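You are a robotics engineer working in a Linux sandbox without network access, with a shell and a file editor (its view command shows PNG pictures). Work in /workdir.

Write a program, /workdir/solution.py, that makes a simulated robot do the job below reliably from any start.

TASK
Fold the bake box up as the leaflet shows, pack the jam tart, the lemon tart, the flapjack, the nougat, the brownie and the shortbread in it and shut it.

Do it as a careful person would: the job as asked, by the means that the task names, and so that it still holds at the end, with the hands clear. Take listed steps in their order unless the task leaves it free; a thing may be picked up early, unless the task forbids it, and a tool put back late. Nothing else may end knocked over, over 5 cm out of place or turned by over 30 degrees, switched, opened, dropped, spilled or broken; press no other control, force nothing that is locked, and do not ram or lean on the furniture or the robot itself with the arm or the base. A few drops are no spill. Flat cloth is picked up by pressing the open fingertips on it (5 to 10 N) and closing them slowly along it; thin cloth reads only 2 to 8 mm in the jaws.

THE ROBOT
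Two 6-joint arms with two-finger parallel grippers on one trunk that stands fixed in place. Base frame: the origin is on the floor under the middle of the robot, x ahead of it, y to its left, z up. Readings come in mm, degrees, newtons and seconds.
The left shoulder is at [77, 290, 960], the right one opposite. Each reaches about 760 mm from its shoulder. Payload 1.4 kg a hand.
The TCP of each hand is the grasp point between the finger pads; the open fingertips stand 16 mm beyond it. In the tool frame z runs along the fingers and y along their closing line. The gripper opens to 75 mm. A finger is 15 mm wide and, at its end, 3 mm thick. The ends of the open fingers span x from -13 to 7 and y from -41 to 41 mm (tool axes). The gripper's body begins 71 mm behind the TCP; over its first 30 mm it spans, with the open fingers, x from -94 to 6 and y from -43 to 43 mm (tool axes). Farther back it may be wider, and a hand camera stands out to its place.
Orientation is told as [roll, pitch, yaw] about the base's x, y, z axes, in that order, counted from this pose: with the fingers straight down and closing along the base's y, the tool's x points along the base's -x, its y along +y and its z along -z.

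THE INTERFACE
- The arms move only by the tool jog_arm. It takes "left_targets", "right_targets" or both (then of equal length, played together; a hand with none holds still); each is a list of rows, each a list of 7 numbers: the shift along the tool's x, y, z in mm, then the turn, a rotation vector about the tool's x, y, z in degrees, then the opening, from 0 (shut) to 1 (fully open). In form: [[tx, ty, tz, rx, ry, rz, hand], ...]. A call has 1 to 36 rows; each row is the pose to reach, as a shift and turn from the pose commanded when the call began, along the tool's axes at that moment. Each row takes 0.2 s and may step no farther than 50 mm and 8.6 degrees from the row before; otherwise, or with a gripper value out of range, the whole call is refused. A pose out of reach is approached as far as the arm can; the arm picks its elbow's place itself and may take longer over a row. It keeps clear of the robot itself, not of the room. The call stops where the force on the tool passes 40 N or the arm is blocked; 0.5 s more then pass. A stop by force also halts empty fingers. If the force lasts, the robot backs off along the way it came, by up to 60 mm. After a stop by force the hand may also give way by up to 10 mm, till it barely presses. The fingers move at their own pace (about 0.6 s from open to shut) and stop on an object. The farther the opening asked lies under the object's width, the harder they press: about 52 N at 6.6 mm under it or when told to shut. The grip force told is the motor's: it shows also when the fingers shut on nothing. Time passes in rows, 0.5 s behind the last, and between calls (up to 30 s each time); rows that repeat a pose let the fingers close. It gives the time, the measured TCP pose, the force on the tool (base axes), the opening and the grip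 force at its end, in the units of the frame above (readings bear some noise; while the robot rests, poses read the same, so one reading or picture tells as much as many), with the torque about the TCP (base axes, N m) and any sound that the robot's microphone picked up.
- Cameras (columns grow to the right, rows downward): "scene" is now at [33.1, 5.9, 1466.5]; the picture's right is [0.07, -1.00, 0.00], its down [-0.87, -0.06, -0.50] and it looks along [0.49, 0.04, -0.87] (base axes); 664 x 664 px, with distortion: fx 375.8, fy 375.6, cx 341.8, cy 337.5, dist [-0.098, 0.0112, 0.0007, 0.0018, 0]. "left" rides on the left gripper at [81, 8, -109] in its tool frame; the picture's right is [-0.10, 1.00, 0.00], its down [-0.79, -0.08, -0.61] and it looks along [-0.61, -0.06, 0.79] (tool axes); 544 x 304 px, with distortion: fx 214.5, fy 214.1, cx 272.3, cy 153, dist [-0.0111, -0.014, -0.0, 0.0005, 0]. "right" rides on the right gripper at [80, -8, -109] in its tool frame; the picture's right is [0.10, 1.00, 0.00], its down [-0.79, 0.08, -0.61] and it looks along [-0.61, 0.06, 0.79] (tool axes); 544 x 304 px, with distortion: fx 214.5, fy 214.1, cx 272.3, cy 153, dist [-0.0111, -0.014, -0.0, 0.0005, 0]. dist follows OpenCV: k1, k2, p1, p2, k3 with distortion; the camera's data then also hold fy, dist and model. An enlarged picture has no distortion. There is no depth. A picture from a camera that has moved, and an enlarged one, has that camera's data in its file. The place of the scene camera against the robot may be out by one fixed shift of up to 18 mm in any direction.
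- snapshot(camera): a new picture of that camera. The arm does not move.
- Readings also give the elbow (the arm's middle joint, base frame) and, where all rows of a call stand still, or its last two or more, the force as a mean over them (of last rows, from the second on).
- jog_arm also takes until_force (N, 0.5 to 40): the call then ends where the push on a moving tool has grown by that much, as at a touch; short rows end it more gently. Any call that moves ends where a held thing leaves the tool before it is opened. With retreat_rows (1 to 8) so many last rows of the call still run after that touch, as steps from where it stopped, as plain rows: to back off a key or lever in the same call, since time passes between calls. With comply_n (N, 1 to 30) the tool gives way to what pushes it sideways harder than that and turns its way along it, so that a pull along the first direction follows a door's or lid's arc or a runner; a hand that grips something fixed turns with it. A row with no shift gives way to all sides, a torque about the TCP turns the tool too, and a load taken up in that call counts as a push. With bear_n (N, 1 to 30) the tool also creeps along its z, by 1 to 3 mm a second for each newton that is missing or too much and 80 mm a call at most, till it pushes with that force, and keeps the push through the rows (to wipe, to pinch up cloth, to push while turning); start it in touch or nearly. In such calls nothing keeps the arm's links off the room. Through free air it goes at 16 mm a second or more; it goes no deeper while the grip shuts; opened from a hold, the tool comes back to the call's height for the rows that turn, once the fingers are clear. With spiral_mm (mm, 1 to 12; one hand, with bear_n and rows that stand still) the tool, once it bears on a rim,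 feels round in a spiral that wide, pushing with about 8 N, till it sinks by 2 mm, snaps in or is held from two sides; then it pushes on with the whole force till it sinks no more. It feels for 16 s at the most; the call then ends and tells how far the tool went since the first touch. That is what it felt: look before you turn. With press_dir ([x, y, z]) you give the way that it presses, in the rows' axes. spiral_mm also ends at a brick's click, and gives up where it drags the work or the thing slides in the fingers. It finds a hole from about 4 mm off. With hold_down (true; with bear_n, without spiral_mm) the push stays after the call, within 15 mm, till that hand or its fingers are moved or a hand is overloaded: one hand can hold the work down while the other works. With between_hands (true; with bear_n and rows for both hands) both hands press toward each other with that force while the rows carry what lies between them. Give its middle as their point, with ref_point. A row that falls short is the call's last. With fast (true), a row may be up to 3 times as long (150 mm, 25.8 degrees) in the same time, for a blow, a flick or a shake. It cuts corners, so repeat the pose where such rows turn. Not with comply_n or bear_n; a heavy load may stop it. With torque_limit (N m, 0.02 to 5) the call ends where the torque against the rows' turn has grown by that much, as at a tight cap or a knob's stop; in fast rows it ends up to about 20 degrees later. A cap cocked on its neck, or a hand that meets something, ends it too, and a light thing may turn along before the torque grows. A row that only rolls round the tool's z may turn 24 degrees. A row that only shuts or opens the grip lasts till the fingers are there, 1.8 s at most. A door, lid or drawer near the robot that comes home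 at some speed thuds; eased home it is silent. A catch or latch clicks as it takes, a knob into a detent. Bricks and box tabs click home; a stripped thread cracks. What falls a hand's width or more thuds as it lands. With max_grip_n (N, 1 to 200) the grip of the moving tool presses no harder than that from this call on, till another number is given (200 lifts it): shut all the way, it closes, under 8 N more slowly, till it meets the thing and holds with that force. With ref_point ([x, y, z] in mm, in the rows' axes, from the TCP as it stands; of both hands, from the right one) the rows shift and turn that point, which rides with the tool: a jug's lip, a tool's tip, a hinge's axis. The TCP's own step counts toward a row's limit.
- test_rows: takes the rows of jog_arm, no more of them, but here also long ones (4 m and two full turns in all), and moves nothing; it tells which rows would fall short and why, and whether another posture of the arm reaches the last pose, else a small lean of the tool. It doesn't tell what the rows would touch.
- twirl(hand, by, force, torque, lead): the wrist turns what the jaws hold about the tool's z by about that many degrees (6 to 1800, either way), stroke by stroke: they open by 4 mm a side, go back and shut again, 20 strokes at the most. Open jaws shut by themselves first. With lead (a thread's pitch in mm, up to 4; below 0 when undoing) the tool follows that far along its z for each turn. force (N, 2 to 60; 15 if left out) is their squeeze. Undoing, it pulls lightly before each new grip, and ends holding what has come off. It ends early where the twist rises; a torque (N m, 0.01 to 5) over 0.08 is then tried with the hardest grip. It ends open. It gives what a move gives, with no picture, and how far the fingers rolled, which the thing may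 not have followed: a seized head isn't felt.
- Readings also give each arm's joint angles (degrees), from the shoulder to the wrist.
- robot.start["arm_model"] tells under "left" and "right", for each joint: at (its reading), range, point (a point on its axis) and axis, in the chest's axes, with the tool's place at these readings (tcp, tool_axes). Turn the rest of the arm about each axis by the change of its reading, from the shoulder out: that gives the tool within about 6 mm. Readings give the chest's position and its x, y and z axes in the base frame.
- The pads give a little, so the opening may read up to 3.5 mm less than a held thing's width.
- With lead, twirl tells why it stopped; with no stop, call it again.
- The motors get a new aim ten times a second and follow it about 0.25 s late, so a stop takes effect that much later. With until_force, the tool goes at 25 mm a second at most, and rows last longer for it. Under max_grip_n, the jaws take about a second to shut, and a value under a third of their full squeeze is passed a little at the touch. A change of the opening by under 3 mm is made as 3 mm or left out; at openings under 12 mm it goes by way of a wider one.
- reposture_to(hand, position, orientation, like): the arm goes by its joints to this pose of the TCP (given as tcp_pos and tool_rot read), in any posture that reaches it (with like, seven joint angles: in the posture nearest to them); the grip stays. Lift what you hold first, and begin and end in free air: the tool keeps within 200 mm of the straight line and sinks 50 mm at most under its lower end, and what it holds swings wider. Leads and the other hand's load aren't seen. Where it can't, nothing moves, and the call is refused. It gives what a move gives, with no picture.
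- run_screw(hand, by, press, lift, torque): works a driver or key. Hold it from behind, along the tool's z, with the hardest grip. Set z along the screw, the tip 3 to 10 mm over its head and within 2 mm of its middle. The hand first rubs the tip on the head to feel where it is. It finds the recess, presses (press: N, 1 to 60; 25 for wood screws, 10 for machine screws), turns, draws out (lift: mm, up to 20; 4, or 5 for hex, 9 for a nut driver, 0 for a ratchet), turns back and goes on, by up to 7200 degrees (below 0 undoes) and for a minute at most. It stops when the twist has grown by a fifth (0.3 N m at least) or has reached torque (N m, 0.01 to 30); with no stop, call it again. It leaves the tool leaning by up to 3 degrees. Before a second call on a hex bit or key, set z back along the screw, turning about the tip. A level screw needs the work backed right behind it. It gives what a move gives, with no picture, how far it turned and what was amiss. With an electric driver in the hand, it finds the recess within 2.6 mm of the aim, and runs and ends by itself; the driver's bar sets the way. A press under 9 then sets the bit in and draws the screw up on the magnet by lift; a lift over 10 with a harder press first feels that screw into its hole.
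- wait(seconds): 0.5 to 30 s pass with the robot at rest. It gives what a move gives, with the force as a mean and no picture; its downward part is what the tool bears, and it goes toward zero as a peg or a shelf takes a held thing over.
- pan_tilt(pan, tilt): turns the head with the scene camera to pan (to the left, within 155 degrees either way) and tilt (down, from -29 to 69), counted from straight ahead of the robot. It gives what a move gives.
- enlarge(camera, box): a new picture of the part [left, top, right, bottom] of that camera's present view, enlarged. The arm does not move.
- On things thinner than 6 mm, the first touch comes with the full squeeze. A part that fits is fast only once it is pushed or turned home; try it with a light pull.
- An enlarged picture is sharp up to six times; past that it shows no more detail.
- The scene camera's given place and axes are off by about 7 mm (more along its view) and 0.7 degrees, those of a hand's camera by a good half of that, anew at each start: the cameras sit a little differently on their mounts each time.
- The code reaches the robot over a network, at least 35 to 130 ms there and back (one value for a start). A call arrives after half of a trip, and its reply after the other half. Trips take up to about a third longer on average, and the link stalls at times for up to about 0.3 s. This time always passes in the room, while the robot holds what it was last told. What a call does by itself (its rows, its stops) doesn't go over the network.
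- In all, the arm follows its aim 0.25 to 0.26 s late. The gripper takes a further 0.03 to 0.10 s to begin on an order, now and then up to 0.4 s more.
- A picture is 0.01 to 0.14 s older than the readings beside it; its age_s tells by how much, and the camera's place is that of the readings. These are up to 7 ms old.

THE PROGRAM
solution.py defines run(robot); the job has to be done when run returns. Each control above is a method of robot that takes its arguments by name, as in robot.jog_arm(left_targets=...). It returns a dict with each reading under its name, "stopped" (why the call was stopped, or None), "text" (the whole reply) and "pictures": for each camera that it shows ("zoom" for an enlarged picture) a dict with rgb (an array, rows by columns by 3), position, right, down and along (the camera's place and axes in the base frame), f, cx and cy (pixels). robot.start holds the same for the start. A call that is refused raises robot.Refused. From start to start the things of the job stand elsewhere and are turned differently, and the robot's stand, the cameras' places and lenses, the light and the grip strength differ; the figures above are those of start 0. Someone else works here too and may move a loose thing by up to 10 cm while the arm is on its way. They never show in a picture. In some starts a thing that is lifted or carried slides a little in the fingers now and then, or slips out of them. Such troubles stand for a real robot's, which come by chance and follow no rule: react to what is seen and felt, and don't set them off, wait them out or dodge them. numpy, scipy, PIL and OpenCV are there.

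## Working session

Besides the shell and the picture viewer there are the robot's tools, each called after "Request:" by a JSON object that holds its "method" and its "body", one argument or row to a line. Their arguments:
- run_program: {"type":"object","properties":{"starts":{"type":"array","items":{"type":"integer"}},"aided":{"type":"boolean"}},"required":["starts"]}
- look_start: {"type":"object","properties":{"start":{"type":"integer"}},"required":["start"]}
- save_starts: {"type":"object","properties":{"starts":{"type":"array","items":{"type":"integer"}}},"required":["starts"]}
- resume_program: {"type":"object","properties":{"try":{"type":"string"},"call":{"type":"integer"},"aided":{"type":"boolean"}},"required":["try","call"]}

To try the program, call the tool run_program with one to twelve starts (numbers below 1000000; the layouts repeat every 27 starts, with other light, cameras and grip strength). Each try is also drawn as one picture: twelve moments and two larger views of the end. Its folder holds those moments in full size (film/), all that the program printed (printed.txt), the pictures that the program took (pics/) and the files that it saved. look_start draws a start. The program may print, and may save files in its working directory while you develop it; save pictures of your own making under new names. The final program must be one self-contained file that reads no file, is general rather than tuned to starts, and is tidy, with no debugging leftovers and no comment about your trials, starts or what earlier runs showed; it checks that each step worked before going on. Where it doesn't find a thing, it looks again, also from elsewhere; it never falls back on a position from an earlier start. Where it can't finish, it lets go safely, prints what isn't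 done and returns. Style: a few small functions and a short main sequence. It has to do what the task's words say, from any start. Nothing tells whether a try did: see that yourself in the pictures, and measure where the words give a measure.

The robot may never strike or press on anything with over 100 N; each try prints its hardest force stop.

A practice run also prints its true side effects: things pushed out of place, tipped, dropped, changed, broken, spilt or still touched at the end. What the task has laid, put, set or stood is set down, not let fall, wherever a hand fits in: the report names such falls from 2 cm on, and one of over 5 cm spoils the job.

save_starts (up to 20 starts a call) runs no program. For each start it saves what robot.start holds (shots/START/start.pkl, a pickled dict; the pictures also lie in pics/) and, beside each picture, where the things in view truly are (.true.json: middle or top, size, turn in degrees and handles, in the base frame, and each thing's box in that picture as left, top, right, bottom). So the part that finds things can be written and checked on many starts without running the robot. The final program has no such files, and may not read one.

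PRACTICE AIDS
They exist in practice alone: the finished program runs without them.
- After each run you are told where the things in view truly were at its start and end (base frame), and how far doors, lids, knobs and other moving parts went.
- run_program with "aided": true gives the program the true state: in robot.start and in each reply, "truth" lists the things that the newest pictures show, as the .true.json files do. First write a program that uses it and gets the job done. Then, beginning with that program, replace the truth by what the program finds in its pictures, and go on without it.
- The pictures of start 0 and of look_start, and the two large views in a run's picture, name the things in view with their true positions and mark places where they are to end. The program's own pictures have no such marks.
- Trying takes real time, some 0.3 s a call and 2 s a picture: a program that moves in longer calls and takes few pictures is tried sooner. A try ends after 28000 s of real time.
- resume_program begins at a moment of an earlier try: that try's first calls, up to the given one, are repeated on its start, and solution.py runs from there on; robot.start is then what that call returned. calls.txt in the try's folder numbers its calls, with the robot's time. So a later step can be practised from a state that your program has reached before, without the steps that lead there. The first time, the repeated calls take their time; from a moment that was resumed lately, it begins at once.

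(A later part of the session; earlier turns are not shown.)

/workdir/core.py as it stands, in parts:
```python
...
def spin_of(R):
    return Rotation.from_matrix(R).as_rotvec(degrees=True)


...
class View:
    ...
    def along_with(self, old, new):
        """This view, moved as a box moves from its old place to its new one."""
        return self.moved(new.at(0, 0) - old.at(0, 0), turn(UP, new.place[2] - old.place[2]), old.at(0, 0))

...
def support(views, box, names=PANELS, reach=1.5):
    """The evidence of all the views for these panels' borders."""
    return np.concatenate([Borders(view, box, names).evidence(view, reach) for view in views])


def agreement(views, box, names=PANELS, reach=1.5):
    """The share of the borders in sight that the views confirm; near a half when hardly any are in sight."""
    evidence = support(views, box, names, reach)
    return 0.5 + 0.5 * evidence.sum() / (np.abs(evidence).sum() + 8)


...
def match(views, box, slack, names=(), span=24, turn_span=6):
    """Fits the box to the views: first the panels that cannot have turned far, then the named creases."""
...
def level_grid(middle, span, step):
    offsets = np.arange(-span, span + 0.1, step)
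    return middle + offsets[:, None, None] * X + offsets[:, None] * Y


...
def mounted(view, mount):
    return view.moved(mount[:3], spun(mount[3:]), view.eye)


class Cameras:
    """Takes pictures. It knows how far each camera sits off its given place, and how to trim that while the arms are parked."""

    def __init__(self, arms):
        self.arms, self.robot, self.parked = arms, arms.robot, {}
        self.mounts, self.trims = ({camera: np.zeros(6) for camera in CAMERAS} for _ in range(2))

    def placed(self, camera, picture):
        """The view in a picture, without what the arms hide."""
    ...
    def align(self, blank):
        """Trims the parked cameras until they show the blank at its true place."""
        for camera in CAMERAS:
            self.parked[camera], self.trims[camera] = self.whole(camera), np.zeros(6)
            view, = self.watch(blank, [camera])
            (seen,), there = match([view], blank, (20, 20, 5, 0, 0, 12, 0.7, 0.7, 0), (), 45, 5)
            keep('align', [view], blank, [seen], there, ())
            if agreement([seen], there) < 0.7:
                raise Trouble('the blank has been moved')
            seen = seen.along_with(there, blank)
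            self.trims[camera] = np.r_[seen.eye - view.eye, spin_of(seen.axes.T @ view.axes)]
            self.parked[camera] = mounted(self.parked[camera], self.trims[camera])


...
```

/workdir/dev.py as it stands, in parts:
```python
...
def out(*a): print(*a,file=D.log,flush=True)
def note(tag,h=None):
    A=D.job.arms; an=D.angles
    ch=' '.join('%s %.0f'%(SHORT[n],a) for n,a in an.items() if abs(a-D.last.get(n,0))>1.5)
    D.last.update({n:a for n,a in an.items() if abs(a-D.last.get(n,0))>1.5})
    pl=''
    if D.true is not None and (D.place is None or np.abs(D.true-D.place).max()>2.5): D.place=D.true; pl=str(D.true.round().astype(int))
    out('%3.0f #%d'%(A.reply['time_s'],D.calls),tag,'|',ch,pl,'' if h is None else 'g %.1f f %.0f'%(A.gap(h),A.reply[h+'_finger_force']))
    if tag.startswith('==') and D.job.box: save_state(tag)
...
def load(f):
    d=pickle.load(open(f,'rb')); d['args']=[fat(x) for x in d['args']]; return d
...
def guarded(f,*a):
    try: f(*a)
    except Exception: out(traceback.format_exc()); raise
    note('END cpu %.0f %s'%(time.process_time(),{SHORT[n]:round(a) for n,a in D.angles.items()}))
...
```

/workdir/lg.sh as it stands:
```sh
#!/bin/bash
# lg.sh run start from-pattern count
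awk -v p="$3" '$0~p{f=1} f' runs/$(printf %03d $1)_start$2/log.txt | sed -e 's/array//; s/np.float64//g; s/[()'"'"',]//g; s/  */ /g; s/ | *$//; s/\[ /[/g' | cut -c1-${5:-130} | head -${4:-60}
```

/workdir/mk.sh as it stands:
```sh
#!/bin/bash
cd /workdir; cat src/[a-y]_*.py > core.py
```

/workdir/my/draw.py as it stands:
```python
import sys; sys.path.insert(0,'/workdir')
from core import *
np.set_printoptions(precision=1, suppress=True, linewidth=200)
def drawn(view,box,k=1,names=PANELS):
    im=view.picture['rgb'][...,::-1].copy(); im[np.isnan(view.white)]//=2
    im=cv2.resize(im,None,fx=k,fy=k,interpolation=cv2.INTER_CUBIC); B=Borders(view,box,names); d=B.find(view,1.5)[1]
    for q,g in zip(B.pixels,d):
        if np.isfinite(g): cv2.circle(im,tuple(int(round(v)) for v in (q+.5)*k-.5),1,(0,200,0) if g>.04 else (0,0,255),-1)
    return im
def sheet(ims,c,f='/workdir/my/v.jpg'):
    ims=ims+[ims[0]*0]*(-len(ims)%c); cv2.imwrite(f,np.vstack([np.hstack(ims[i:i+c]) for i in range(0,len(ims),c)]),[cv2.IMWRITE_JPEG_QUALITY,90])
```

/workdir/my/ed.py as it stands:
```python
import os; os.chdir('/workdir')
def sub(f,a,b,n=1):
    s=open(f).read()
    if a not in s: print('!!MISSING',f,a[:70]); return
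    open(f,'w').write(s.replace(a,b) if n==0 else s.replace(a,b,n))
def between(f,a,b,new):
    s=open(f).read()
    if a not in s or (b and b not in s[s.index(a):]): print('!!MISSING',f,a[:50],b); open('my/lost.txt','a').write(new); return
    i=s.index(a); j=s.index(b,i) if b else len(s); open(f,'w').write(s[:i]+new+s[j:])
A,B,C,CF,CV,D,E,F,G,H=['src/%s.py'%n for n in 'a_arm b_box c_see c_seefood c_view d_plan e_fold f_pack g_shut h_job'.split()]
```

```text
truly, at the end (base frame, mm): bake box middle [453.0, 111.0, 741.0], turned 4.0 degrees; jam tart middle [549.0, -159.0, 752.0], turned -133.0 degrees; bake box inside top [453.0, 113.0, 743.0], turned 4.0 degrees; lemon tart middle [493.0, -211.0, 752.0], turned -145.0 degrees; flapjack middle [599.0, -215.0, 753.0], turned -134.0 degrees; nougat middle [543.0, -266.0, 754.0], turned -141.0 degrees; brownie middle [650.0, -270.0, 754.0], turned -130.0 degrees; shortbread middle [594.0, -321.0, 752.0], turned -143.0 degrees; bake box lid flap middle [431.0, 396.0, 741.0], turned to 0.0 degrees (shut 90.0, open 0.0); bake box left lid wing middle [333.0, 301.0, 741.0], turned to 0.0 degrees (shut 90.0, open 0.0); bake box lid middle [438.0, 306.0, 741.0], turned to 0.0 degrees (shut 90.0, open 0.0); bake box left back ear middle [331.0, 202.0, 741.0], turned to 0.0 degrees (shut 90.0, open 0.0); bake box right lid wing middle [542.0, 317.0, 741.0], turned to 0.0 degrees (shut 90.0, open 0.0); bake box back wall middle [445.0, 211.0, 741.0], turned to -0.0 degrees (shut 90.0, open 0.0)
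truly, parts that move: bake box left side turns from 90 (shut) to 0 (open) degrees: 0 at the start, 0 to 0 on the way, 0 at the end; bake box left front ear turns from 90 (shut) to 0 (open) degrees: -0 at the start, -0 to -0 on the way, -0 at the end; bake box left back ear turns from 90 (shut) to 0 (open) degrees: 0 at the start, 0 to 0 on the way, 0 at the end; bake box front wall turns from 90 (shut) to 0 (open) degrees: -0 at the start, -0 to -0 on the way, -0 at the end; bake box wall top turns from 90 (shut) to 0 (open) degrees: -0 at the start, -0 to -0 on the way, -0 at the end; bake box back wall turns from 90 (shut) to 0 (open) degrees: -0 at the start, -0 to -0 on the way, -0 at the end; bake box inner wall turns from 90 (shut) to 0 (open) degrees: 0 at the start, 0 to 0 on the way, 0 at the end; bake box left lid wing turns from 90 (shut) to 0 (open) degrees: 0 at the start, 0 to 0 on the way, 0 at the end
Traceback (most recent call last):
  File "solution.py", line 3, in run
    def run(robot): dev.run(robot,True)
                    ~~~~~~~^^^^^^^^^^^^
  File "/workdir/dev.py", line 93, in run
    guarded(core.run,robot)
    ~~~~~~~^^^^^^^^^^^^^^^^
  File "/workdir/dev.py", line 87, in guarded
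    try: f(*a)
         ~^^^^
  File "/workdir/core.py", line 1673, in run
    job.do(step, *details)
    ~~~~~~^^^^^^^^^^^^^^^^
  File "/workdir/core.py", line 1615, in do
    return step(self, *details)
  File "/workdir/core.py", line 1638, in get_ready
    job.find_food()
    ~~~~~~~~~~~~~^^
  File "/workdir/core.py", line 1522, in find_food
    found = find_food(view, self.table.on_top, self.food)
  File "/workdir/core.py", line 714, in find_food
    note((name, score, spot))
    ~~~~^^^^^^^^^^^^^^^^^^^^^
  File "/workdir/dev.py", line 19, in note
    if tag.startswith('==') and D.job.box: save_state(tag)
       ^^^^^^^^^^^^^^
AttributeError: 'tuple' object has no attribute 'startswith'

start 60: the program crashed; ended at 347 s after 183 calls; force stops 0; side effects: none; picture: runs/067_start60/film.png
truly, at the start (base frame, mm): bake box middle [559.0, 244.0, 741.0], turned 32.0 degrees; jam tart middle [459.0, -244.0, 752.0], turned -14.0 degrees; bake box inside top [558.0, 246.0, 743.0], turned 32.0 degrees; lemon tart middle [531.0, -269.0, 752.0], turned -26.0 degrees; flapjack middle [484.0, -174.0, 753.0], turned -15.0 degrees; nougat middle [555.0, -199.0, 754.0], turned -22.0 degrees; brownie middle [508.0, -103.0, 754.0], turned -11.0 degrees; shortbread middle [580.0, -128.0, 752.0], turned -24.0 degrees; baking tray middle [520.0, -186.0, 744.0], turned -19.0 degrees; bake box left side middle [462.0, 183.0, 741.0], turned to 0.0 degrees (shut 90.0, open 0.0); bake box left back ear middle [409.0, 267.0, 741.0], turned to 0.0 degrees (shut 90.0, open 0.0); bake box left front ear middle [517.0, 96.0, 741.0], turned to -0.0 degrees (shut 90.0, open 0.0); bake box left lid wing middle [364.0, 356.0, 741.0], turned to 0.0 degrees (shut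 90.0, open 0.0); bake box back wall middle [505.0, 329.0, 741.0], turned to -0.0 degrees (shut 90.0, open 0.0); bake box front wall middle [613.0, 160.0, 741.0], turned to -0.0 degrees (shut 90.0, open 0.0); bake box wall top middle [627.0, 137.0, 741.0], turned to -0.0 degrees (shut 90.0, open 0.0)
truly, at the end (base frame, mm): bake box middle [559.0, 244.0, 741.0], turned 32.0 degrees; jam tart middle [459.0, -244.0, 752.0], turned -14.0 degrees; bake box inside top [558.0, 246.0, 743.0], turned 32.0 degrees; lemon tart middle [531.0, -269.0, 752.0], turned -26.0 degrees; flapjack middle [484.0, -174.0, 753.0], turned -15.0 degrees; nougat middle [555.0, -199.0, 754.0], turned -22.0 degrees; brownie middle [508.0, -103.0, 754.0], turned -11.0 degrees; shortbread middle [580.0, -128.0, 752.0], turned -24.0 degrees; bake box lid flap middle [406.0, 486.0, 741.0], turned to 0.0 degrees (shut 90.0, open 0.0); bake box left lid wing middle [364.0, 356.0, 741.0], turned to 0.0 degrees (shut 90.0, open 0.0); bake box lid middle [455.0, 409.0, 741.0], turned to 0.0 degrees (shut 90.0, open 0.0); bake box left back ear middle [409.0, 267.0, 741.0], turned to 0.0 degrees (shut 90.0, open 0.0); bake box right lid wing middle [542.0, 468.0, 741.0], turned to 0.0 degrees (shut 90.0, open 0.0); bake box back wall middle [505.0, 329.0, 741.0], turned to -0.0 degrees (shut 90.0, open 0.0); baking tray middle [520.0, -186.0, 744.0], turned -19.0 degrees
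truly, parts that move: bake box left side turns from 90 (shut) to 0 (open) degrees: 0 at the start, 0 to 0 on the way, 0 at the end; bake box left back ear turns from 90 (shut) to 0 (open) degrees: 0 at the start, 0 to 0 on the way, 0 at the end; bake box left front ear turns from 90 (shut) to 0 (open) degrees: -0 at the start, -0 to -0 on the way, -0 at the end; bake box left lid wing turns from 90 (shut) to 0 (open) degrees: 0 at the start, 0 to 0 on the way, 0 at the end; bake box back wall turns from 90 (shut) to 0 (open) degrees: -0 at the start, -0 to -0 on the way, -0 at the end; bake box front wall turns from 90 (shut) to 0 (open) degrees: -0 at the start, -0 to -0 on the way, -0 at the end; bake box wall top turns from 90 (shut) to 0 (open) degrees: -0 at the start, -0 to -0 on the way, -0 at the end; bake box lid flap turns from 90 (shut) to 0 (open) degrees: 0 at the start, 0 to 0 on the way, 0 at the end
Traceback (most recent call last):
  File "solution.py", line 3, in run
    def run(robot): dev.run(robot,True)
                    ~~~~~~~^^^^^^^^^^^^
  File "/workdir/dev.py", line 93, in run
    guarded(core.run,robot)
    ~~~~~~~^^^^^^^^^^^^^^^^
  File "/workdir/dev.py", line 87, in guarded
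    try: f(*a)
         ~^^^^
  File "/workdir/core.py", line 1673, in run
    job.do(step, *details)
    ~~~~~~^^^^^^^^^^^^^^^^
  File "/workdir/core.py", line 1615, in do
    return step(self, *details)
  File "/workdir/core.py", line 1638, in get_ready
    job.find_food()
    ~~~~~~~~~~~~~^^
  File "/workdir/core.py", line 1522, in find_food
    found = find_food(view, self.table.on_top, self.food)
  File "/workdir/core.py", line 714, in find_food
    note((name, score, spot))
    ~~~~^^^^^^^^^^^^^^^^^^^^^
  File "/workdir/dev.py", line 19, in note
    if tag.startswith('==') and D.job.box: save_state(tag)
       ^^^^^^^^^^^^^^
AttributeError: 'tuple' object has no attribute 'startswith'

start 62: the program crashed; ended at 91 s after 48 calls; force stops 0; side effects: none; picture: runs/067_start62/film.png
truly, at the start (base frame, mm): bake box middle [478.0, 137.0, 741.0], turned -43.0 degrees; jam tart middle [523.0, -313.0, 752.0], turned 38.0 degrees; bake box inside top [479.0, 139.0, 743.0], turned -43.0 degrees; lemon tart middle [587.0, -271.0, 752.0], turned 26.0 degrees; flapjack middle [483.0, -250.0, 753.0], turned 37.0 degrees; nougat middle [547.0, -208.0, 754.0], turned 30.0 degrees; brownie middle [442.0, -187.0, 754.0], turned 41.0 degrees; shortbread middle [506.0, -145.0, 752.0], turned 28.0 degrees; bake box left front ear middle [324.0, 141.0, 741.0], turned to -0.0 degrees (shut 90.0, open 0.0); bake box inner wall middle [373.0, 25.0, 741.0], turned to 0.0 degrees (shut 90.0, open 0.0); bake box wall top middle [391.0, 44.0, 741.0], turned to -0.0 degrees (shut 90.0, open 0.0); bake box front wall middle [409.0, 64.0, 741.0], turned to -0.0 degrees (shut 90.0, open 0.0); baking tray middle [515.0, -229.0, 744.0], turned 33.0 degrees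; bake box left side middle [393.0, 216.0, 741.0], turned to 0.0 degrees (shut 90.0, open 0.0); bake box right front ear middle [492.0, -16.0, 741.0], turned to -0.0 degrees (shut 90.0, open 0.0); bake box right side middle [562.0, 59.0, 741.0], turned to 0.0 degrees (shut 90.0, open 0.0)
truly, at the end (base frame, mm): bake box middle [478.0, 137.0, 741.0], turned -43.0 degrees; jam tart middle [523.0, -313.0, 752.0], turned 38.0 degrees; bake box inside top [479.0, 139.0, 743.0], turned -43.0 degrees; lemon tart middle [587.0, -271.0, 752.0], turned 26.0 degrees; flapjack middle [483.0, -250.0, 753.0], turned 37.0 degrees; nougat middle [547.0, -208.0, 754.0], turned 30.0 degrees; brownie middle [442.0, -187.0, 754.0], turned 41.0 degrees; shortbread middle [506.0, -145.0, 752.0], turned 28.0 degrees; bake box left back ear middle [461.0, 289.0, 741.0], turned to 0.0 degrees (shut 90.0, open 0.0); baking tray middle [515.0, -229.0, 744.0], turned 33.0 degrees; bake box left side middle [393.0, 216.0, 741.0], turned to 0.0 degrees (shut 90.0, open 0.0); bake box left lid wing middle [536.0, 354.0, 741.0], turned to 0.0 degrees (shut 90.0, open 0.0)
truly, parts that move: bake box left front ear turns from 90 (shut) to 0 (open) degrees: -0 at the start, -0 to -0 on the way, -0 at the end; bake box inner wall turns from 90 (shut) to 0 (open) degrees: 0 at the start, 0 to 0 on the way, 0 at the end; bake box wall top turns from 90 (shut) to 0 (open) degrees: -0 at the start, -0 to -0 on the way, -0 at the end; bake box front wall turns from 90 (shut) to 0 (open) degrees: -0 at the start, -0 to -0 on the way, -0 at the end; bake box left side turns from 90 (shut) to 0 (open) degrees: 0 at the start, 0 to 0 on the way, 0 at the end; bake box right front ear turns from 90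 (shut) to 0 (open) degrees: -0 at the start, -0 to -0 on the way, -0 at the end; bake box right side turns from 90 (shut) to 0 (open) degrees: 0 at the start, 0 to 0 on the way, 0 at the end; bake box left back ear turns from 90 (shut) to 0 (open) degrees: 0 at the start, 0 to 0 on the way, 0 at the end
Traceback (most recent call last):
  File "solution.py", line 3, in run
    def run(robot): dev.run(robot,True)
                    ~~~~~~~^^^^^^^^^^^^
  File "/workdir/dev.py", line 93, in run
    guarded(core.run,robot)
    ~~~~~~~^^^^^^^^^^^^^^^^
  File "/workdir/dev.py", line 87, in guarded
    try: f(*a)
         ~^^^^
  File "/workdir/core.py", line 1673, in run
    job.do(step, *details)
    ~~~~~~^^^^^^^^^^^^^^^^
  File "/workdir/core.py", line 1615, in do
    return step(self, *details)
  File "/workdir/core.py", line 1638, in get_ready
    job.find_food()
    ~~~~~~~~~~~~~^^
  File "/workdir/core.py", line 1522, in find_food
    found = find_food(view, self.table.on_top, self.food)
  File "/workdir/core.py", line 714, in find_food
    note((name, score, spot))
    ~~~~^^^^^^^^^^^^^^^^^^^^^
  File "/workdir/dev.py", line 19, in note
    if tag.startswith('==') and D.job.box: save_state(tag)
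       ^^^^^^^^^^^^^^
AttributeError: 'tuple' object has no attribute 'startswith'

start 64: the program crashed; ended at 93 s after 48 calls; force stops 0; side effects: none; picture: runs/067_start64/film.png
truly, at the start (base frame, mm): bake box middle [517.0, 205.0, 741.0], turned -11.0 degrees; jam tart middle [504.0, -238.0, 752.0], turned 111.0 degrees; bake box inside top [518.0, 207.0, 743.0], turned -11.0 degrees; lemon tart middle [482.0, -165.0, 752.0], turned 99.0 degrees; flapjack middle [432.0, -259.0, 753.0], turned 110.0 degrees; nougat middle [410.0, -187.0, 754.0], turned 103.0 degrees; brownie middle [360.0, -281.0, 754.0], turned 114.0 degrees; shortbread middle [338.0, -208.0, 752.0], turned 101.0 degrees; bake box left front ear middle [385.0, 126.0, 741.0], turned to -0.0 degrees (shut 90.0, open 0.0); baking tray middle [421.0, -223.0, 744.0], turned 106.0 degrees; bake box inner wall middle [489.0, 54.0, 741.0], turned to 0.0 degrees (shut 90.0, open 0.0); bake box left side middle [404.0, 227.0, 741.0], turned to 0.0 degrees (shut 90.0, open 0.0); bake box wall top middle [494.0, 80.0, 741.0], turned to -0.0 degrees (shut 90.0, open 0.0); bake box front wall middle [499.0, 107.0, 741.0], turned to -0.0 degrees (shut 90.0, open 0.0); bake box left back ear middle [423.0, 325.0, 741.0], turned to 0.0 degrees (shut 90.0, open 0.0); bake box right front ear middle [611.0, 84.0, 741.0], turned to -0.0 degrees (shut 90.0, open 0.0)
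truly, at the end (base frame, mm): bake box middle [517.0, 205.0, 741.0], turned -11.0 degrees; jam tart middle [504.0, -238.0, 752.0], turned 111.0 degrees; bake box inside top [518.0, 207.0, 743.0], turned -11.0 degrees; lemon tart middle [482.0, -165.0, 752.0], turned 99.0 degrees; flapjack middle [432.0, -259.0, 753.0], turned 110.0 degrees; nougat middle [410.0, -187.0, 754.0], turned 103.0 degrees; brownie middle [360.0, -281.0, 754.0], turned 114.0 degrees; shortbread middle [338.0, -208.0, 752.0], turned 101.0 degrees; bake box left lid wing middle [451.0, 420.0, 741.0], turned to 0.0 degrees (shut 90.0, open 0.0); bake box left back ear middle [423.0, 325.0, 741.0], turned to 0.0 degrees (shut 90.0, open 0.0); baking tray middle [421.0, -223.0, 744.0], turned 106.0 degrees; bake box left side middle [404.0, 227.0, 741.0], turned to 0.0 degrees (shut 90.0, open 0.0); bake box lid flap middle [570.0, 486.0, 741.0], turned to 0.0 degrees (shut 90.0, open 0.0); bake box lid middle [553.0, 397.0, 741.0], turned to 0.0 degrees (shut 90.0, open 0.0); bake box back wall middle [536.0, 304.0, 741.0], turned to -0.0 degrees (shut 90.0, open 0.0)
truly, parts that move: bake box left front ear turns from 90 (shut) to 0 (open) degrees: -0 at the start, -0 to -0 on the way, -0 at the end; bake box inner wall turns from 90 (shut) to 0 (open) degrees: 0 at the start, 0 to 0 on the way, 0 at the end; bake box left side turns from 90 (shut) to 0 (open) degrees: 0 at the start, 0 to 0 on the way, 0 at the end; bake box wall top turns from 90 (shut) to 0 (open) degrees: -0 at the start, -0 to -0 on the way, -0 at the end; bake box front wall turns from 90 (shut) to 0 (open) degrees: -0 at the start, -0 to -0 on the way, -0 at the end; bake box left back ear turns from 90 (shut) to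 0 (open) degrees: 0 at the start, 0 to 0 on the way, 0 at the end; bake box right front ear turns from 90 (shut) to 0 (open) degrees: -0 at the start, -0 to -0 on the way, -0 at the end; bake box left lid wing turns from 90 (shut) to 0 (open) degrees: 0 at the start, 0 to 0 on the way, 0 at the end
Traceback (most recent call last):
  File "solution.py", line 3, in run
    def run(robot): dev.run(robot,True)
                    ~~~~~~~^^^^^^^^^^^^
  File "/workdir/dev.py", line 93, in run
    guarded(core.run,robot)
    ~~~~~~~^^^^^^^^^^^^^^^^
  File "/workdir/dev.py", line 87, in guarded
    try: f(*a)
         ~^^^^
  File "/workdir/core.py", line 1673, in run
    job.do(step, *details)
    ~~~~~~^^^^^^^^^^^^^^^^
  File "/workdir/core.py", line 1615, in do
    return step(self, *details)
  File "/workdir/core.py", line 1638, in get_ready
    job.find_food()
    ~~~~~~~~~~~~~^^
  File "/workdir/core.py", line 1522, in find_food
    found = find_food(view, self.table.on_top, self.food)
  File "/workdir/core.py", line 714, in find_food
    note((name, score, spot))
    ~~~~^^^^^^^^^^^^^^^^^^^^^
  File "/workdir/dev.py", line 19, in note
    if tag.startswith('==') and D.job.box: save_state(tag)
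       ^^^^^^^^^^^^^^
AttributeError: 'tuple' object has no attribute 'startswith'

start 66: the program crashed; ended at 93 s after 48 calls; force stops 0; side effects: none; picture: runs/067_start66/film.png
truly, at the start (base frame, mm): bake box middle [469.0, 206.0, 741.0], turned 51.0 degrees; jam tart middle [593.0, -159.0, 752.0], turned 143.0 degrees; bake box inside top [468.0, 207.0, 743.0], turned 51.0 degrees; lemon tart middle [537.0, -108.0, 752.0], turned 131.0 degrees; flapjack middle [542.0, -215.0, 753.0], turned 142.0 degrees; nougat middle [486.0, -163.0, 754.0], turned 135.0 degrees; brownie middle [491.0, -270.0, 754.0], turned 146.0 degrees; shortbread middle [435.0, -219.0, 752.0], turned 133.0 degrees; bake box left side middle [397.0, 116.0, 741.0], turned to 0.0 degrees (shut 90.0, open 0.0); bake box left back ear middle [319.0, 179.0, 741.0], turned to 0.0 degrees (shut 90.0, open 0.0); bake box left front ear middle [477.0, 52.0, 741.0], turned to -0.0 degrees (shut 90.0, open 0.0); bake box left lid wing middle [249.0, 249.0, 741.0], turned to 0.0 degrees (shut 90.0, open 0.0); bake box back wall middle [391.0, 269.0, 741.0], turned to -0.0 degrees (shut 90.0, open 0.0); bake box front wall middle [547.0, 143.0, 741.0], turned to -0.0 degrees (shut 90.0, open 0.0); bake box wall top middle [568.0, 126.0, 741.0], turned to -0.0 degrees (shut 90.0, open 0.0); bake box lid middle [317.0, 329.0, 741.0], turned to 0.0 degrees (shut 90.0, open 0.0)
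truly, at the end (base frame, mm): bake box middle [469.0, 206.0, 741.0], turned 51.0 degrees; jam tart middle [593.0, -159.0, 752.0], turned 143.0 degrees; bake box inside top [468.0, 207.0, 743.0], turned 51.0 degrees; lemon tart middle [537.0, -108.0, 752.0], turned 131.0 degrees; flapjack middle [542.0, -215.0, 753.0], turned 142.0 degrees; nougat middle [486.0, -163.0, 754.0], turned 135.0 degrees; brownie middle [491.0, -270.0, 754.0], turned 146.0 degrees; shortbread middle [435.0, -219.0, 752.0], turned 133.0 degrees; bake box lid flap middle [246.0, 385.0, 741.0], turned to 0.0 degrees (shut 90.0, open 0.0); bake box right lid wing middle [380.0, 412.0, 741.0], turned to 0.0 degrees (shut 90.0, open 0.0); bake box lid middle [317.0, 329.0, 741.0], turned to 0.0 degrees (shut 90.0, open 0.0); bake box left lid wing middle [249.0, 249.0, 741.0], turned to 0.0 degrees (shut 90.0, open 0.0); bake box right back ear middle [463.0, 358.0, 741.0], turned to 0.0 degrees (shut 90.0, open 0.0); bake box back wall middle [391.0, 269.0, 741.0], turned to -0.0 degrees (shut 90.0, open 0.0); bake box left back ear middle [319.0, 179.0, 741.0], turned to 0.0 degrees (shut 90.0, open 0.0); baking tray middle [514.0, -189.0, 744.0], turned 138.0 degrees
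truly, parts that move: bake box left side turns from 90 (shut) to 0 (open) degrees: 0 at the start, 0 to 0 on the way, 0 at the end; bake box left back ear turns from 90 (shut) to 0 (open) degrees: 0 at the start, 0 to 0 on the way, 0 at the end; bake box left front ear turns from 90 (shut) to 0 (open) degrees: -0 at the start, -0 to -0 on the way, -0 at the end; bake box left lid wing turns from 90 (shut) to 0 (open) degrees: 0 at the start, 0 to 0 on the way, 0 at the end; bake box back wall turns from 90 (shut) to 0 (open) degrees: -0 at the start, -0 to -0 on the way, -0 at the end; bake box front wall turns from 90 (shut) to 0 (open) degrees: -0 at the start, -0 to -0 on the way, -0 at the end; bake box wall top turns from 90 (shut) to 0 (open) degrees: -0 at the start, -0 to -0 on the way, -0 at the end; bake box lid turns from 90 (shut) to 0 (open) degrees: 0 at the start, 0 to 0 on the way, 0 at the end
Traceback (most recent call last):
  File "solution.py", line 3, in run
    def run(robot): dev.run(robot,True)
                    ~~~~~~~^^^^^^^^^^^^
  File "/workdir/dev.py", line 93, in run
    guarded(core.run,robot)
    ~~~~~~~^^^^^^^^^^^^^^^^
  File "/workdir/dev.py", line 87, in guarded
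    try: f(*a)
         ~^^^^
  File "/workdir/core.py", line 1673, in run
    job.do(step, *details)
    ~~~~~~^^^^^^^^^^^^^^^^
  File "/workdir/core.py", line 1615, in do
    return step(self, *details)
  File "/workdir/core.py", line 1638, in get_ready
    job.find_food()
    ~~~~~~~~~~~~~^^
  File "/workdir/core.py", line 1522, in find_food
    found = find_food(view, self.table.on_top, self.food)
  File "/workdir/core.py", line 714, in find_food
    note((name, score, spot))
    ~~~~^^^^^^^^^^^^^^^^^^^^^
  File "/workdir/dev.py", line 19, in note
    if tag.startswith('==') and D.job.box: save_state(tag)
       ^^^^^^^^^^^^^^
AttributeError: 'tuple' object has no attribute 'startswith'
```

```bash
cd /workdir && PYTHONPATH=my python3 - <<'E'
from ed import *
sub(CF,"        note((name, score, spot))\n","")
sub('dev.py',"out(traceback.format_exc()); raise","out(traceback.format_exc()); print('CRASH',traceback.format_exc().split(chr(10))[-2])")
E
./mk.sh; ./lg.sh 67 28 . 8; ./lg.sh 67 60 . 22;  for s in 33 53 38 30 50 62 64 66; do grep -h ' a[0-9]' runs/067_start$s/log.txt | awk '{printf "%s ",$4}'; echo; done; cat my/sv.py
```

```text
 0 #0 == get_ready | [486 249 -9 0] 
 69 #33 cal 8 rms 0.30
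 90 #39 a0 0.99 [-3 6 0]
 93 #43 a1 0.98 [0 0 0]
 97 #47 a2 0.17 [-10 9 -1]
 97 #47 TROUBLE the blank has been moved
100 #49 == get_ready
159 #78 cal 8 rms 0.35
 0 #0 == get_ready | [559 244 32 0] 
 64 #33 cal 8 rms 0.44
 84 #39 a0 0.98 [8 -6 0]
 88 #43 a1 0.97 [-1 7 0]
 91 #47 a2 0.49 [-18 -27 1]
 91 #47 TROUBLE the blank has been moved
 94 #49 == get_ready
148 #78 cal 7 rms 0.39
169 #84 a3 0.98 [8 -7 0]
172 #88 a4 0.97 [-2 6 0]
175 #92 a5 0.66 [-8 -15 1]
175 #92 TROUBLE the blank has been moved
179 #94 == get_ready
234 #123 cal 7 rms 0.41
255 #129 a6 0.98 [8 -6 0]
258 #133 a7 0.97 [-1 6 0]
261 #137 a8 0.20 [16 -5 -1]
261 #137 TROUBLE the blank has been moved
264 #139 == get_ready
318 #168 cal 7 rms 0.43
340 #174 a9 0.98 [8 -7 0]
343 #178 a10 0.97 [-2 7 0]
0.98 0.97 0.97 
0.98 0.98 0.97 
0.99 0.96 0.97 
0.99 0.98 0.90 
0.98 0.97 0.96 
0.98 0.97 0.97 
0.98 0.97 0.97 
0.99 0.97 0.96 
# sv.py run:start:n ... draws the fitted views of surveys
from draw import *
from dev import load
import glob,pickle,os
rows=[]
for a in sys.argv[1:]:
    r,s,n=a.split(':'); f=glob.glob('/workdir/runs/%03d_start%s*/%03d_*.pkl'%(int(r),s,int(n)))[0]; d=load(f); V,b=d['args'][2:4] if 'check' not in f else d['args'][:2]
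    ims=[drawn(v,b) for v in V]; im=np.hstack([cv2.resize(i,None,fx=330/i.shape[0],fy=330/i.shape[0],interpolation=cv2.INTER_AREA) for i in ims]); rows.append(im)
print([i.shape for i in ims])
w=max(i.shape[1] for i in rows); sheet([np.pad(i,((0,0),(0,w-i.shape[1]),(0,0))) for i in rows],1 if w>700 else 3)
```

```bash
cd /workdir/my && python3 sv.py 67:28:2 67:60:2 67:60:5
```

```text
[(307, 544, 3)]
```

View /workdir/my/v.jpg

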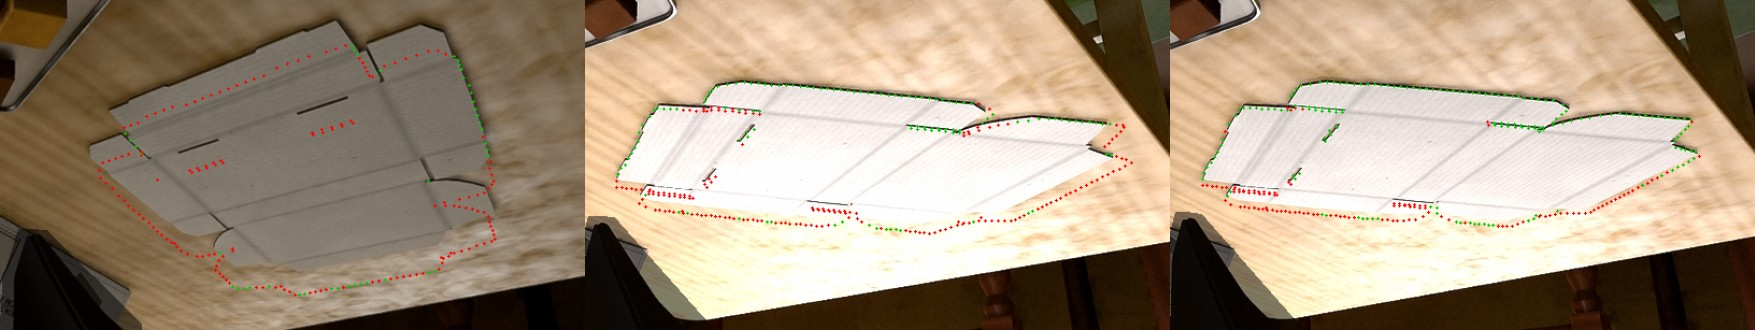

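```bash
cd /workdir/my && cat > f5.py <<'E'
from draw import *
from dev import load
import glob
for f in ['28/002','28/005','28/008','60/002','60/005','60/008','30/002','33/002','62/002','28/001']:
    d=load('/workdir/runs/067_start%s_align.pkl'%f); (v,),blank=d['args'][:2]; r=[]
    for sl,span,ts in (((30,30,6,0,0,20,2,2,0),72,12),((30,30,6,0,0,25,3,3,0),90,8)):
        (s,),t=match([v],blank,sl,(),span,ts); a=agreement([s],t); s=s.along_with(t,blank); r.append('%.2f %s'%(a,np.r_[s.eye-v.eye,spin_of(s.axes.T@v.axes)]))
    print(f,*r)
E
python3 f5.py
```

```text
28/002 0.51 [17.1 22.1 41.7 -2.4  1.4 -0.4] 0.51 [17.2 22.6 41.6 -2.4  1.3 -0.4]
28/005 0.51 [15.9 23.9 39.9 -2.5  1.  -0.3] 0.51 [15.5 24.1 40.8 -2.6  1.  -0.4]
28/008 0.52 [ 6.4 19.2 50.2 -3.   0.4 -0.6] 0.52 [ 3.4 18.6 55.8 -3.3  0.3 -0.7]
60/002 0.73 [-59.7  50.5  25.7  -2.3  -2.2  -4.5] 0.73 [-52.9  44.2  26.4  -2.1  -1.9  -4. ]
60/005 0.95 [ 2.6  6.6  1.   0.7 -0.6  0. ] 0.93 [-17.6  14.6   4.4   0.2  -1.4  -1.2]
60/008 0.40 [  1.1  16.7 -22.4   2.    0.1  -0.7] 0.52 [ 23.3  14.6 -15.4   1.7   0.9   0.6]
30/002 0.90 [ 3.1  2.1 -1.5  0.4 -0.6  0.2] 0.90 [ 3.   2.1 -1.5  0.4 -0.6  0.2]
33/002 0.97 [-5.9  6.2 -3.2  0.8 -1.4 -0.4] 0.97 [-6.   6.2 -3.2  0.8 -1.4 -0.4]
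62/002 0.97 [-1.8  3.4 -1.6 -0.3 -0.1 -0.3] 0.97 [-1.8  3.4 -1.6 -0.3 -0.1 -0.3]
28/001 0.98 [-3.6 -0.3 -1.2 -0.2 -0.3  0.3] 0.98 [-3.6 -0.2 -1.2 -0.2 -0.3  0.3]
```

```bash
cd /workdir/my && cat draw.py; cat > f6.py <<'E'
from draw import *
from dev import load
ims=[]
for f in ['28/002','60/002']:
    d=load('/workdir/runs/067_start%s_align.pkl'%f); (v,),blank=d['args'][:2]
    a=drawn(v,blank); w=np.repeat(np.clip((np.nan_to_num(v.white)-.2)*400,0,255).astype('u1')[...,None],3,2)
    ims+=[cv2.resize(a,(544,307)),cv2.resize(w,(544,307))]
sheet(ims,2)
E
python3 f6.py
```

```text
import sys; sys.path.insert(0,'/workdir')
from core import *
np.set_printoptions(precision=1, suppress=True, linewidth=200)
def drawn(view,box,k=1,names=PANELS):
    im=view.picture['rgb'][...,::-1].copy(); im[np.isnan(view.white)]//=2
    im=cv2.resize(im,None,fx=k,fy=k,interpolation=cv2.INTER_CUBIC); B=Borders(view,box,names); d=B.find(view,1.5)[1]
    for q,g in zip(B.pixels,d):
        if np.isfinite(g): cv2.circle(im,tuple(int(round(v)) for v in (q+.5)*k-.5),1,(0,200,0) if g>.04 else (0,0,255),-1)
    return im
def sheet(ims,c,f='/workdir/my/v.jpg'):
    ims=ims+[ims[0]*0]*(-len(ims)%c); cv2.imwrite(f,np.vstack([np.hstack(ims[i:i+c]) for i in range(0,len(ims),c)]),[cv2.IMWRITE_JPEG_QUALITY,90])
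```

View /workdir/my/v.jpg

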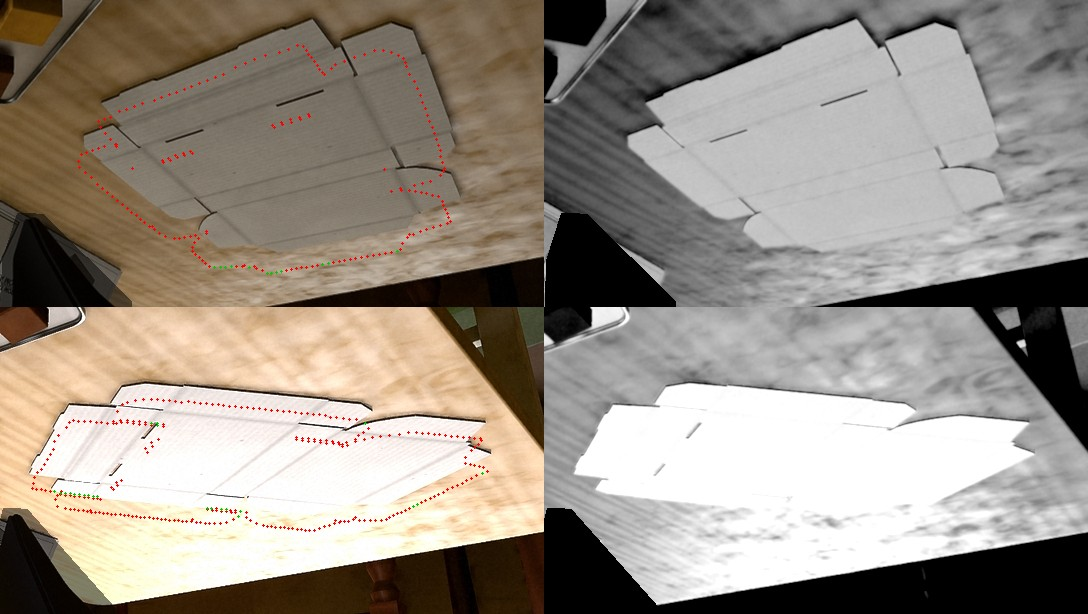

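```bash
cd /workdir && PYTHONPATH=my python3 - <<'E'
from ed import *
sub(CV,"""            (seen,), there = match([view], blank, (20, 20, 5, 0, 0, 12, 0.7, 0.7, 0), (), 45, 5)
""","""            (seen,), there = match_camera(view, blank)
""")
sub(CV,"class Cameras:",'''def match_camera(view, blank):
    """Fits a view to the blank, allowing for a camera that points some degrees off."""
    turned = [mounted(view, np.r_[0, 0, 0, spin @ view.axes]) for spin in level_grid(0, 4, 0.4).reshape(-1, 3)]
    turned.sort(key=lambda option: -support([option], blank, reach=3).sum())
    return max((match([option], blank, (10, 10, 2, 0, 0, 8, 0.7, 0.7, 0), (), 24, 4) for option in turned[:3]), key=lambda fit: agreement(*fit))


class Cameras:''')
E
./mk.sh; cd my; cat > f5.py <<'E'
from draw import *
from dev import load
import time
for f in ['28/002','28/005','28/008','60/002','60/005','60/008','30/002','33/002','62/002','28/001','28/000','60/000','53/002','38/002','50/002','64/002','66/002','60/001']:
    d=load('/workdir/runs/067_start%s_align.pkl'%f); (v,),blank=d['args'][:2]; t0=time.time()
    (s,),t=match_camera(v,blank); a=agreement([s],t); s=s.along_with(t,blank); print(f,'%.2f %s %.0fs'%(a,np.r_[s.eye-v.eye,v.axes@spin_of(s.axes.T@v.axes)],time.time()-t0))
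E
python3 f5.py
```

```text
28/002 0.92 [-1.2 -0.7  2.1 -1.3 -0.5  0.6] 6s
28/005 0.91 [-1.4 -0.5  2.7 -1.3 -0.5  0.3] 9s
28/008 0.92 [-1.9 -0.4  2.  -1.5 -0.5  0.3] 9s
60/002 0.94 [-5.3  5.1 -1.5 -1.4 -0.4  0.1] 9s
60/005 0.95 [-6.6  5.4 -2.3 -1.5 -0.4  0.2] 9s
60/008 0.96 [-6.6  5.1 -2.1 -1.6 -0.4  0.1] 8s
30/002 0.90 [ 2.8  2.1 -1.4 -0.7  0.1 -0.1] 6s
33/002 0.97 [-5.9  6.2 -2.9 -1.6 -0.5  0.1] 6s
62/002 0.97 [-0.9  2.9 -1.7  0.1 -0.3 -0.2] 6s
28/001 0.98 [-3.7 -0.7 -0.8 -0.4  0.3 -0.2] 7s
28/000 0.99 [ -9.1   3.4 -20.2   0.7   0.7   0.2] 6s
60/000 0.98 [ -8.5   4.3 -17.1   0.1  -0.1  -0.3] 6s
53/002 0.97 [-6.8  1.3  1.4 -1.1 -0.1 -0.1] 6s
38/002 0.97 [-1.3  2.  -0.2 -1.  -0.1 -0. ] 6s
50/002 0.96 [-5.   3.6  1.4 -0.8 -0.5 -0.3] 6s
64/002 0.97 [-2.3  2.9 -0.2 -1.4 -0.4  0.2] 7s
66/002 0.96 [-6.2  6.7 -4.7 -0.4 -0.5 -0.4] 6s
60/001 0.97 [-1.  -1.8 -2.7 -0.7 -0.3 -0.4] 8s
```

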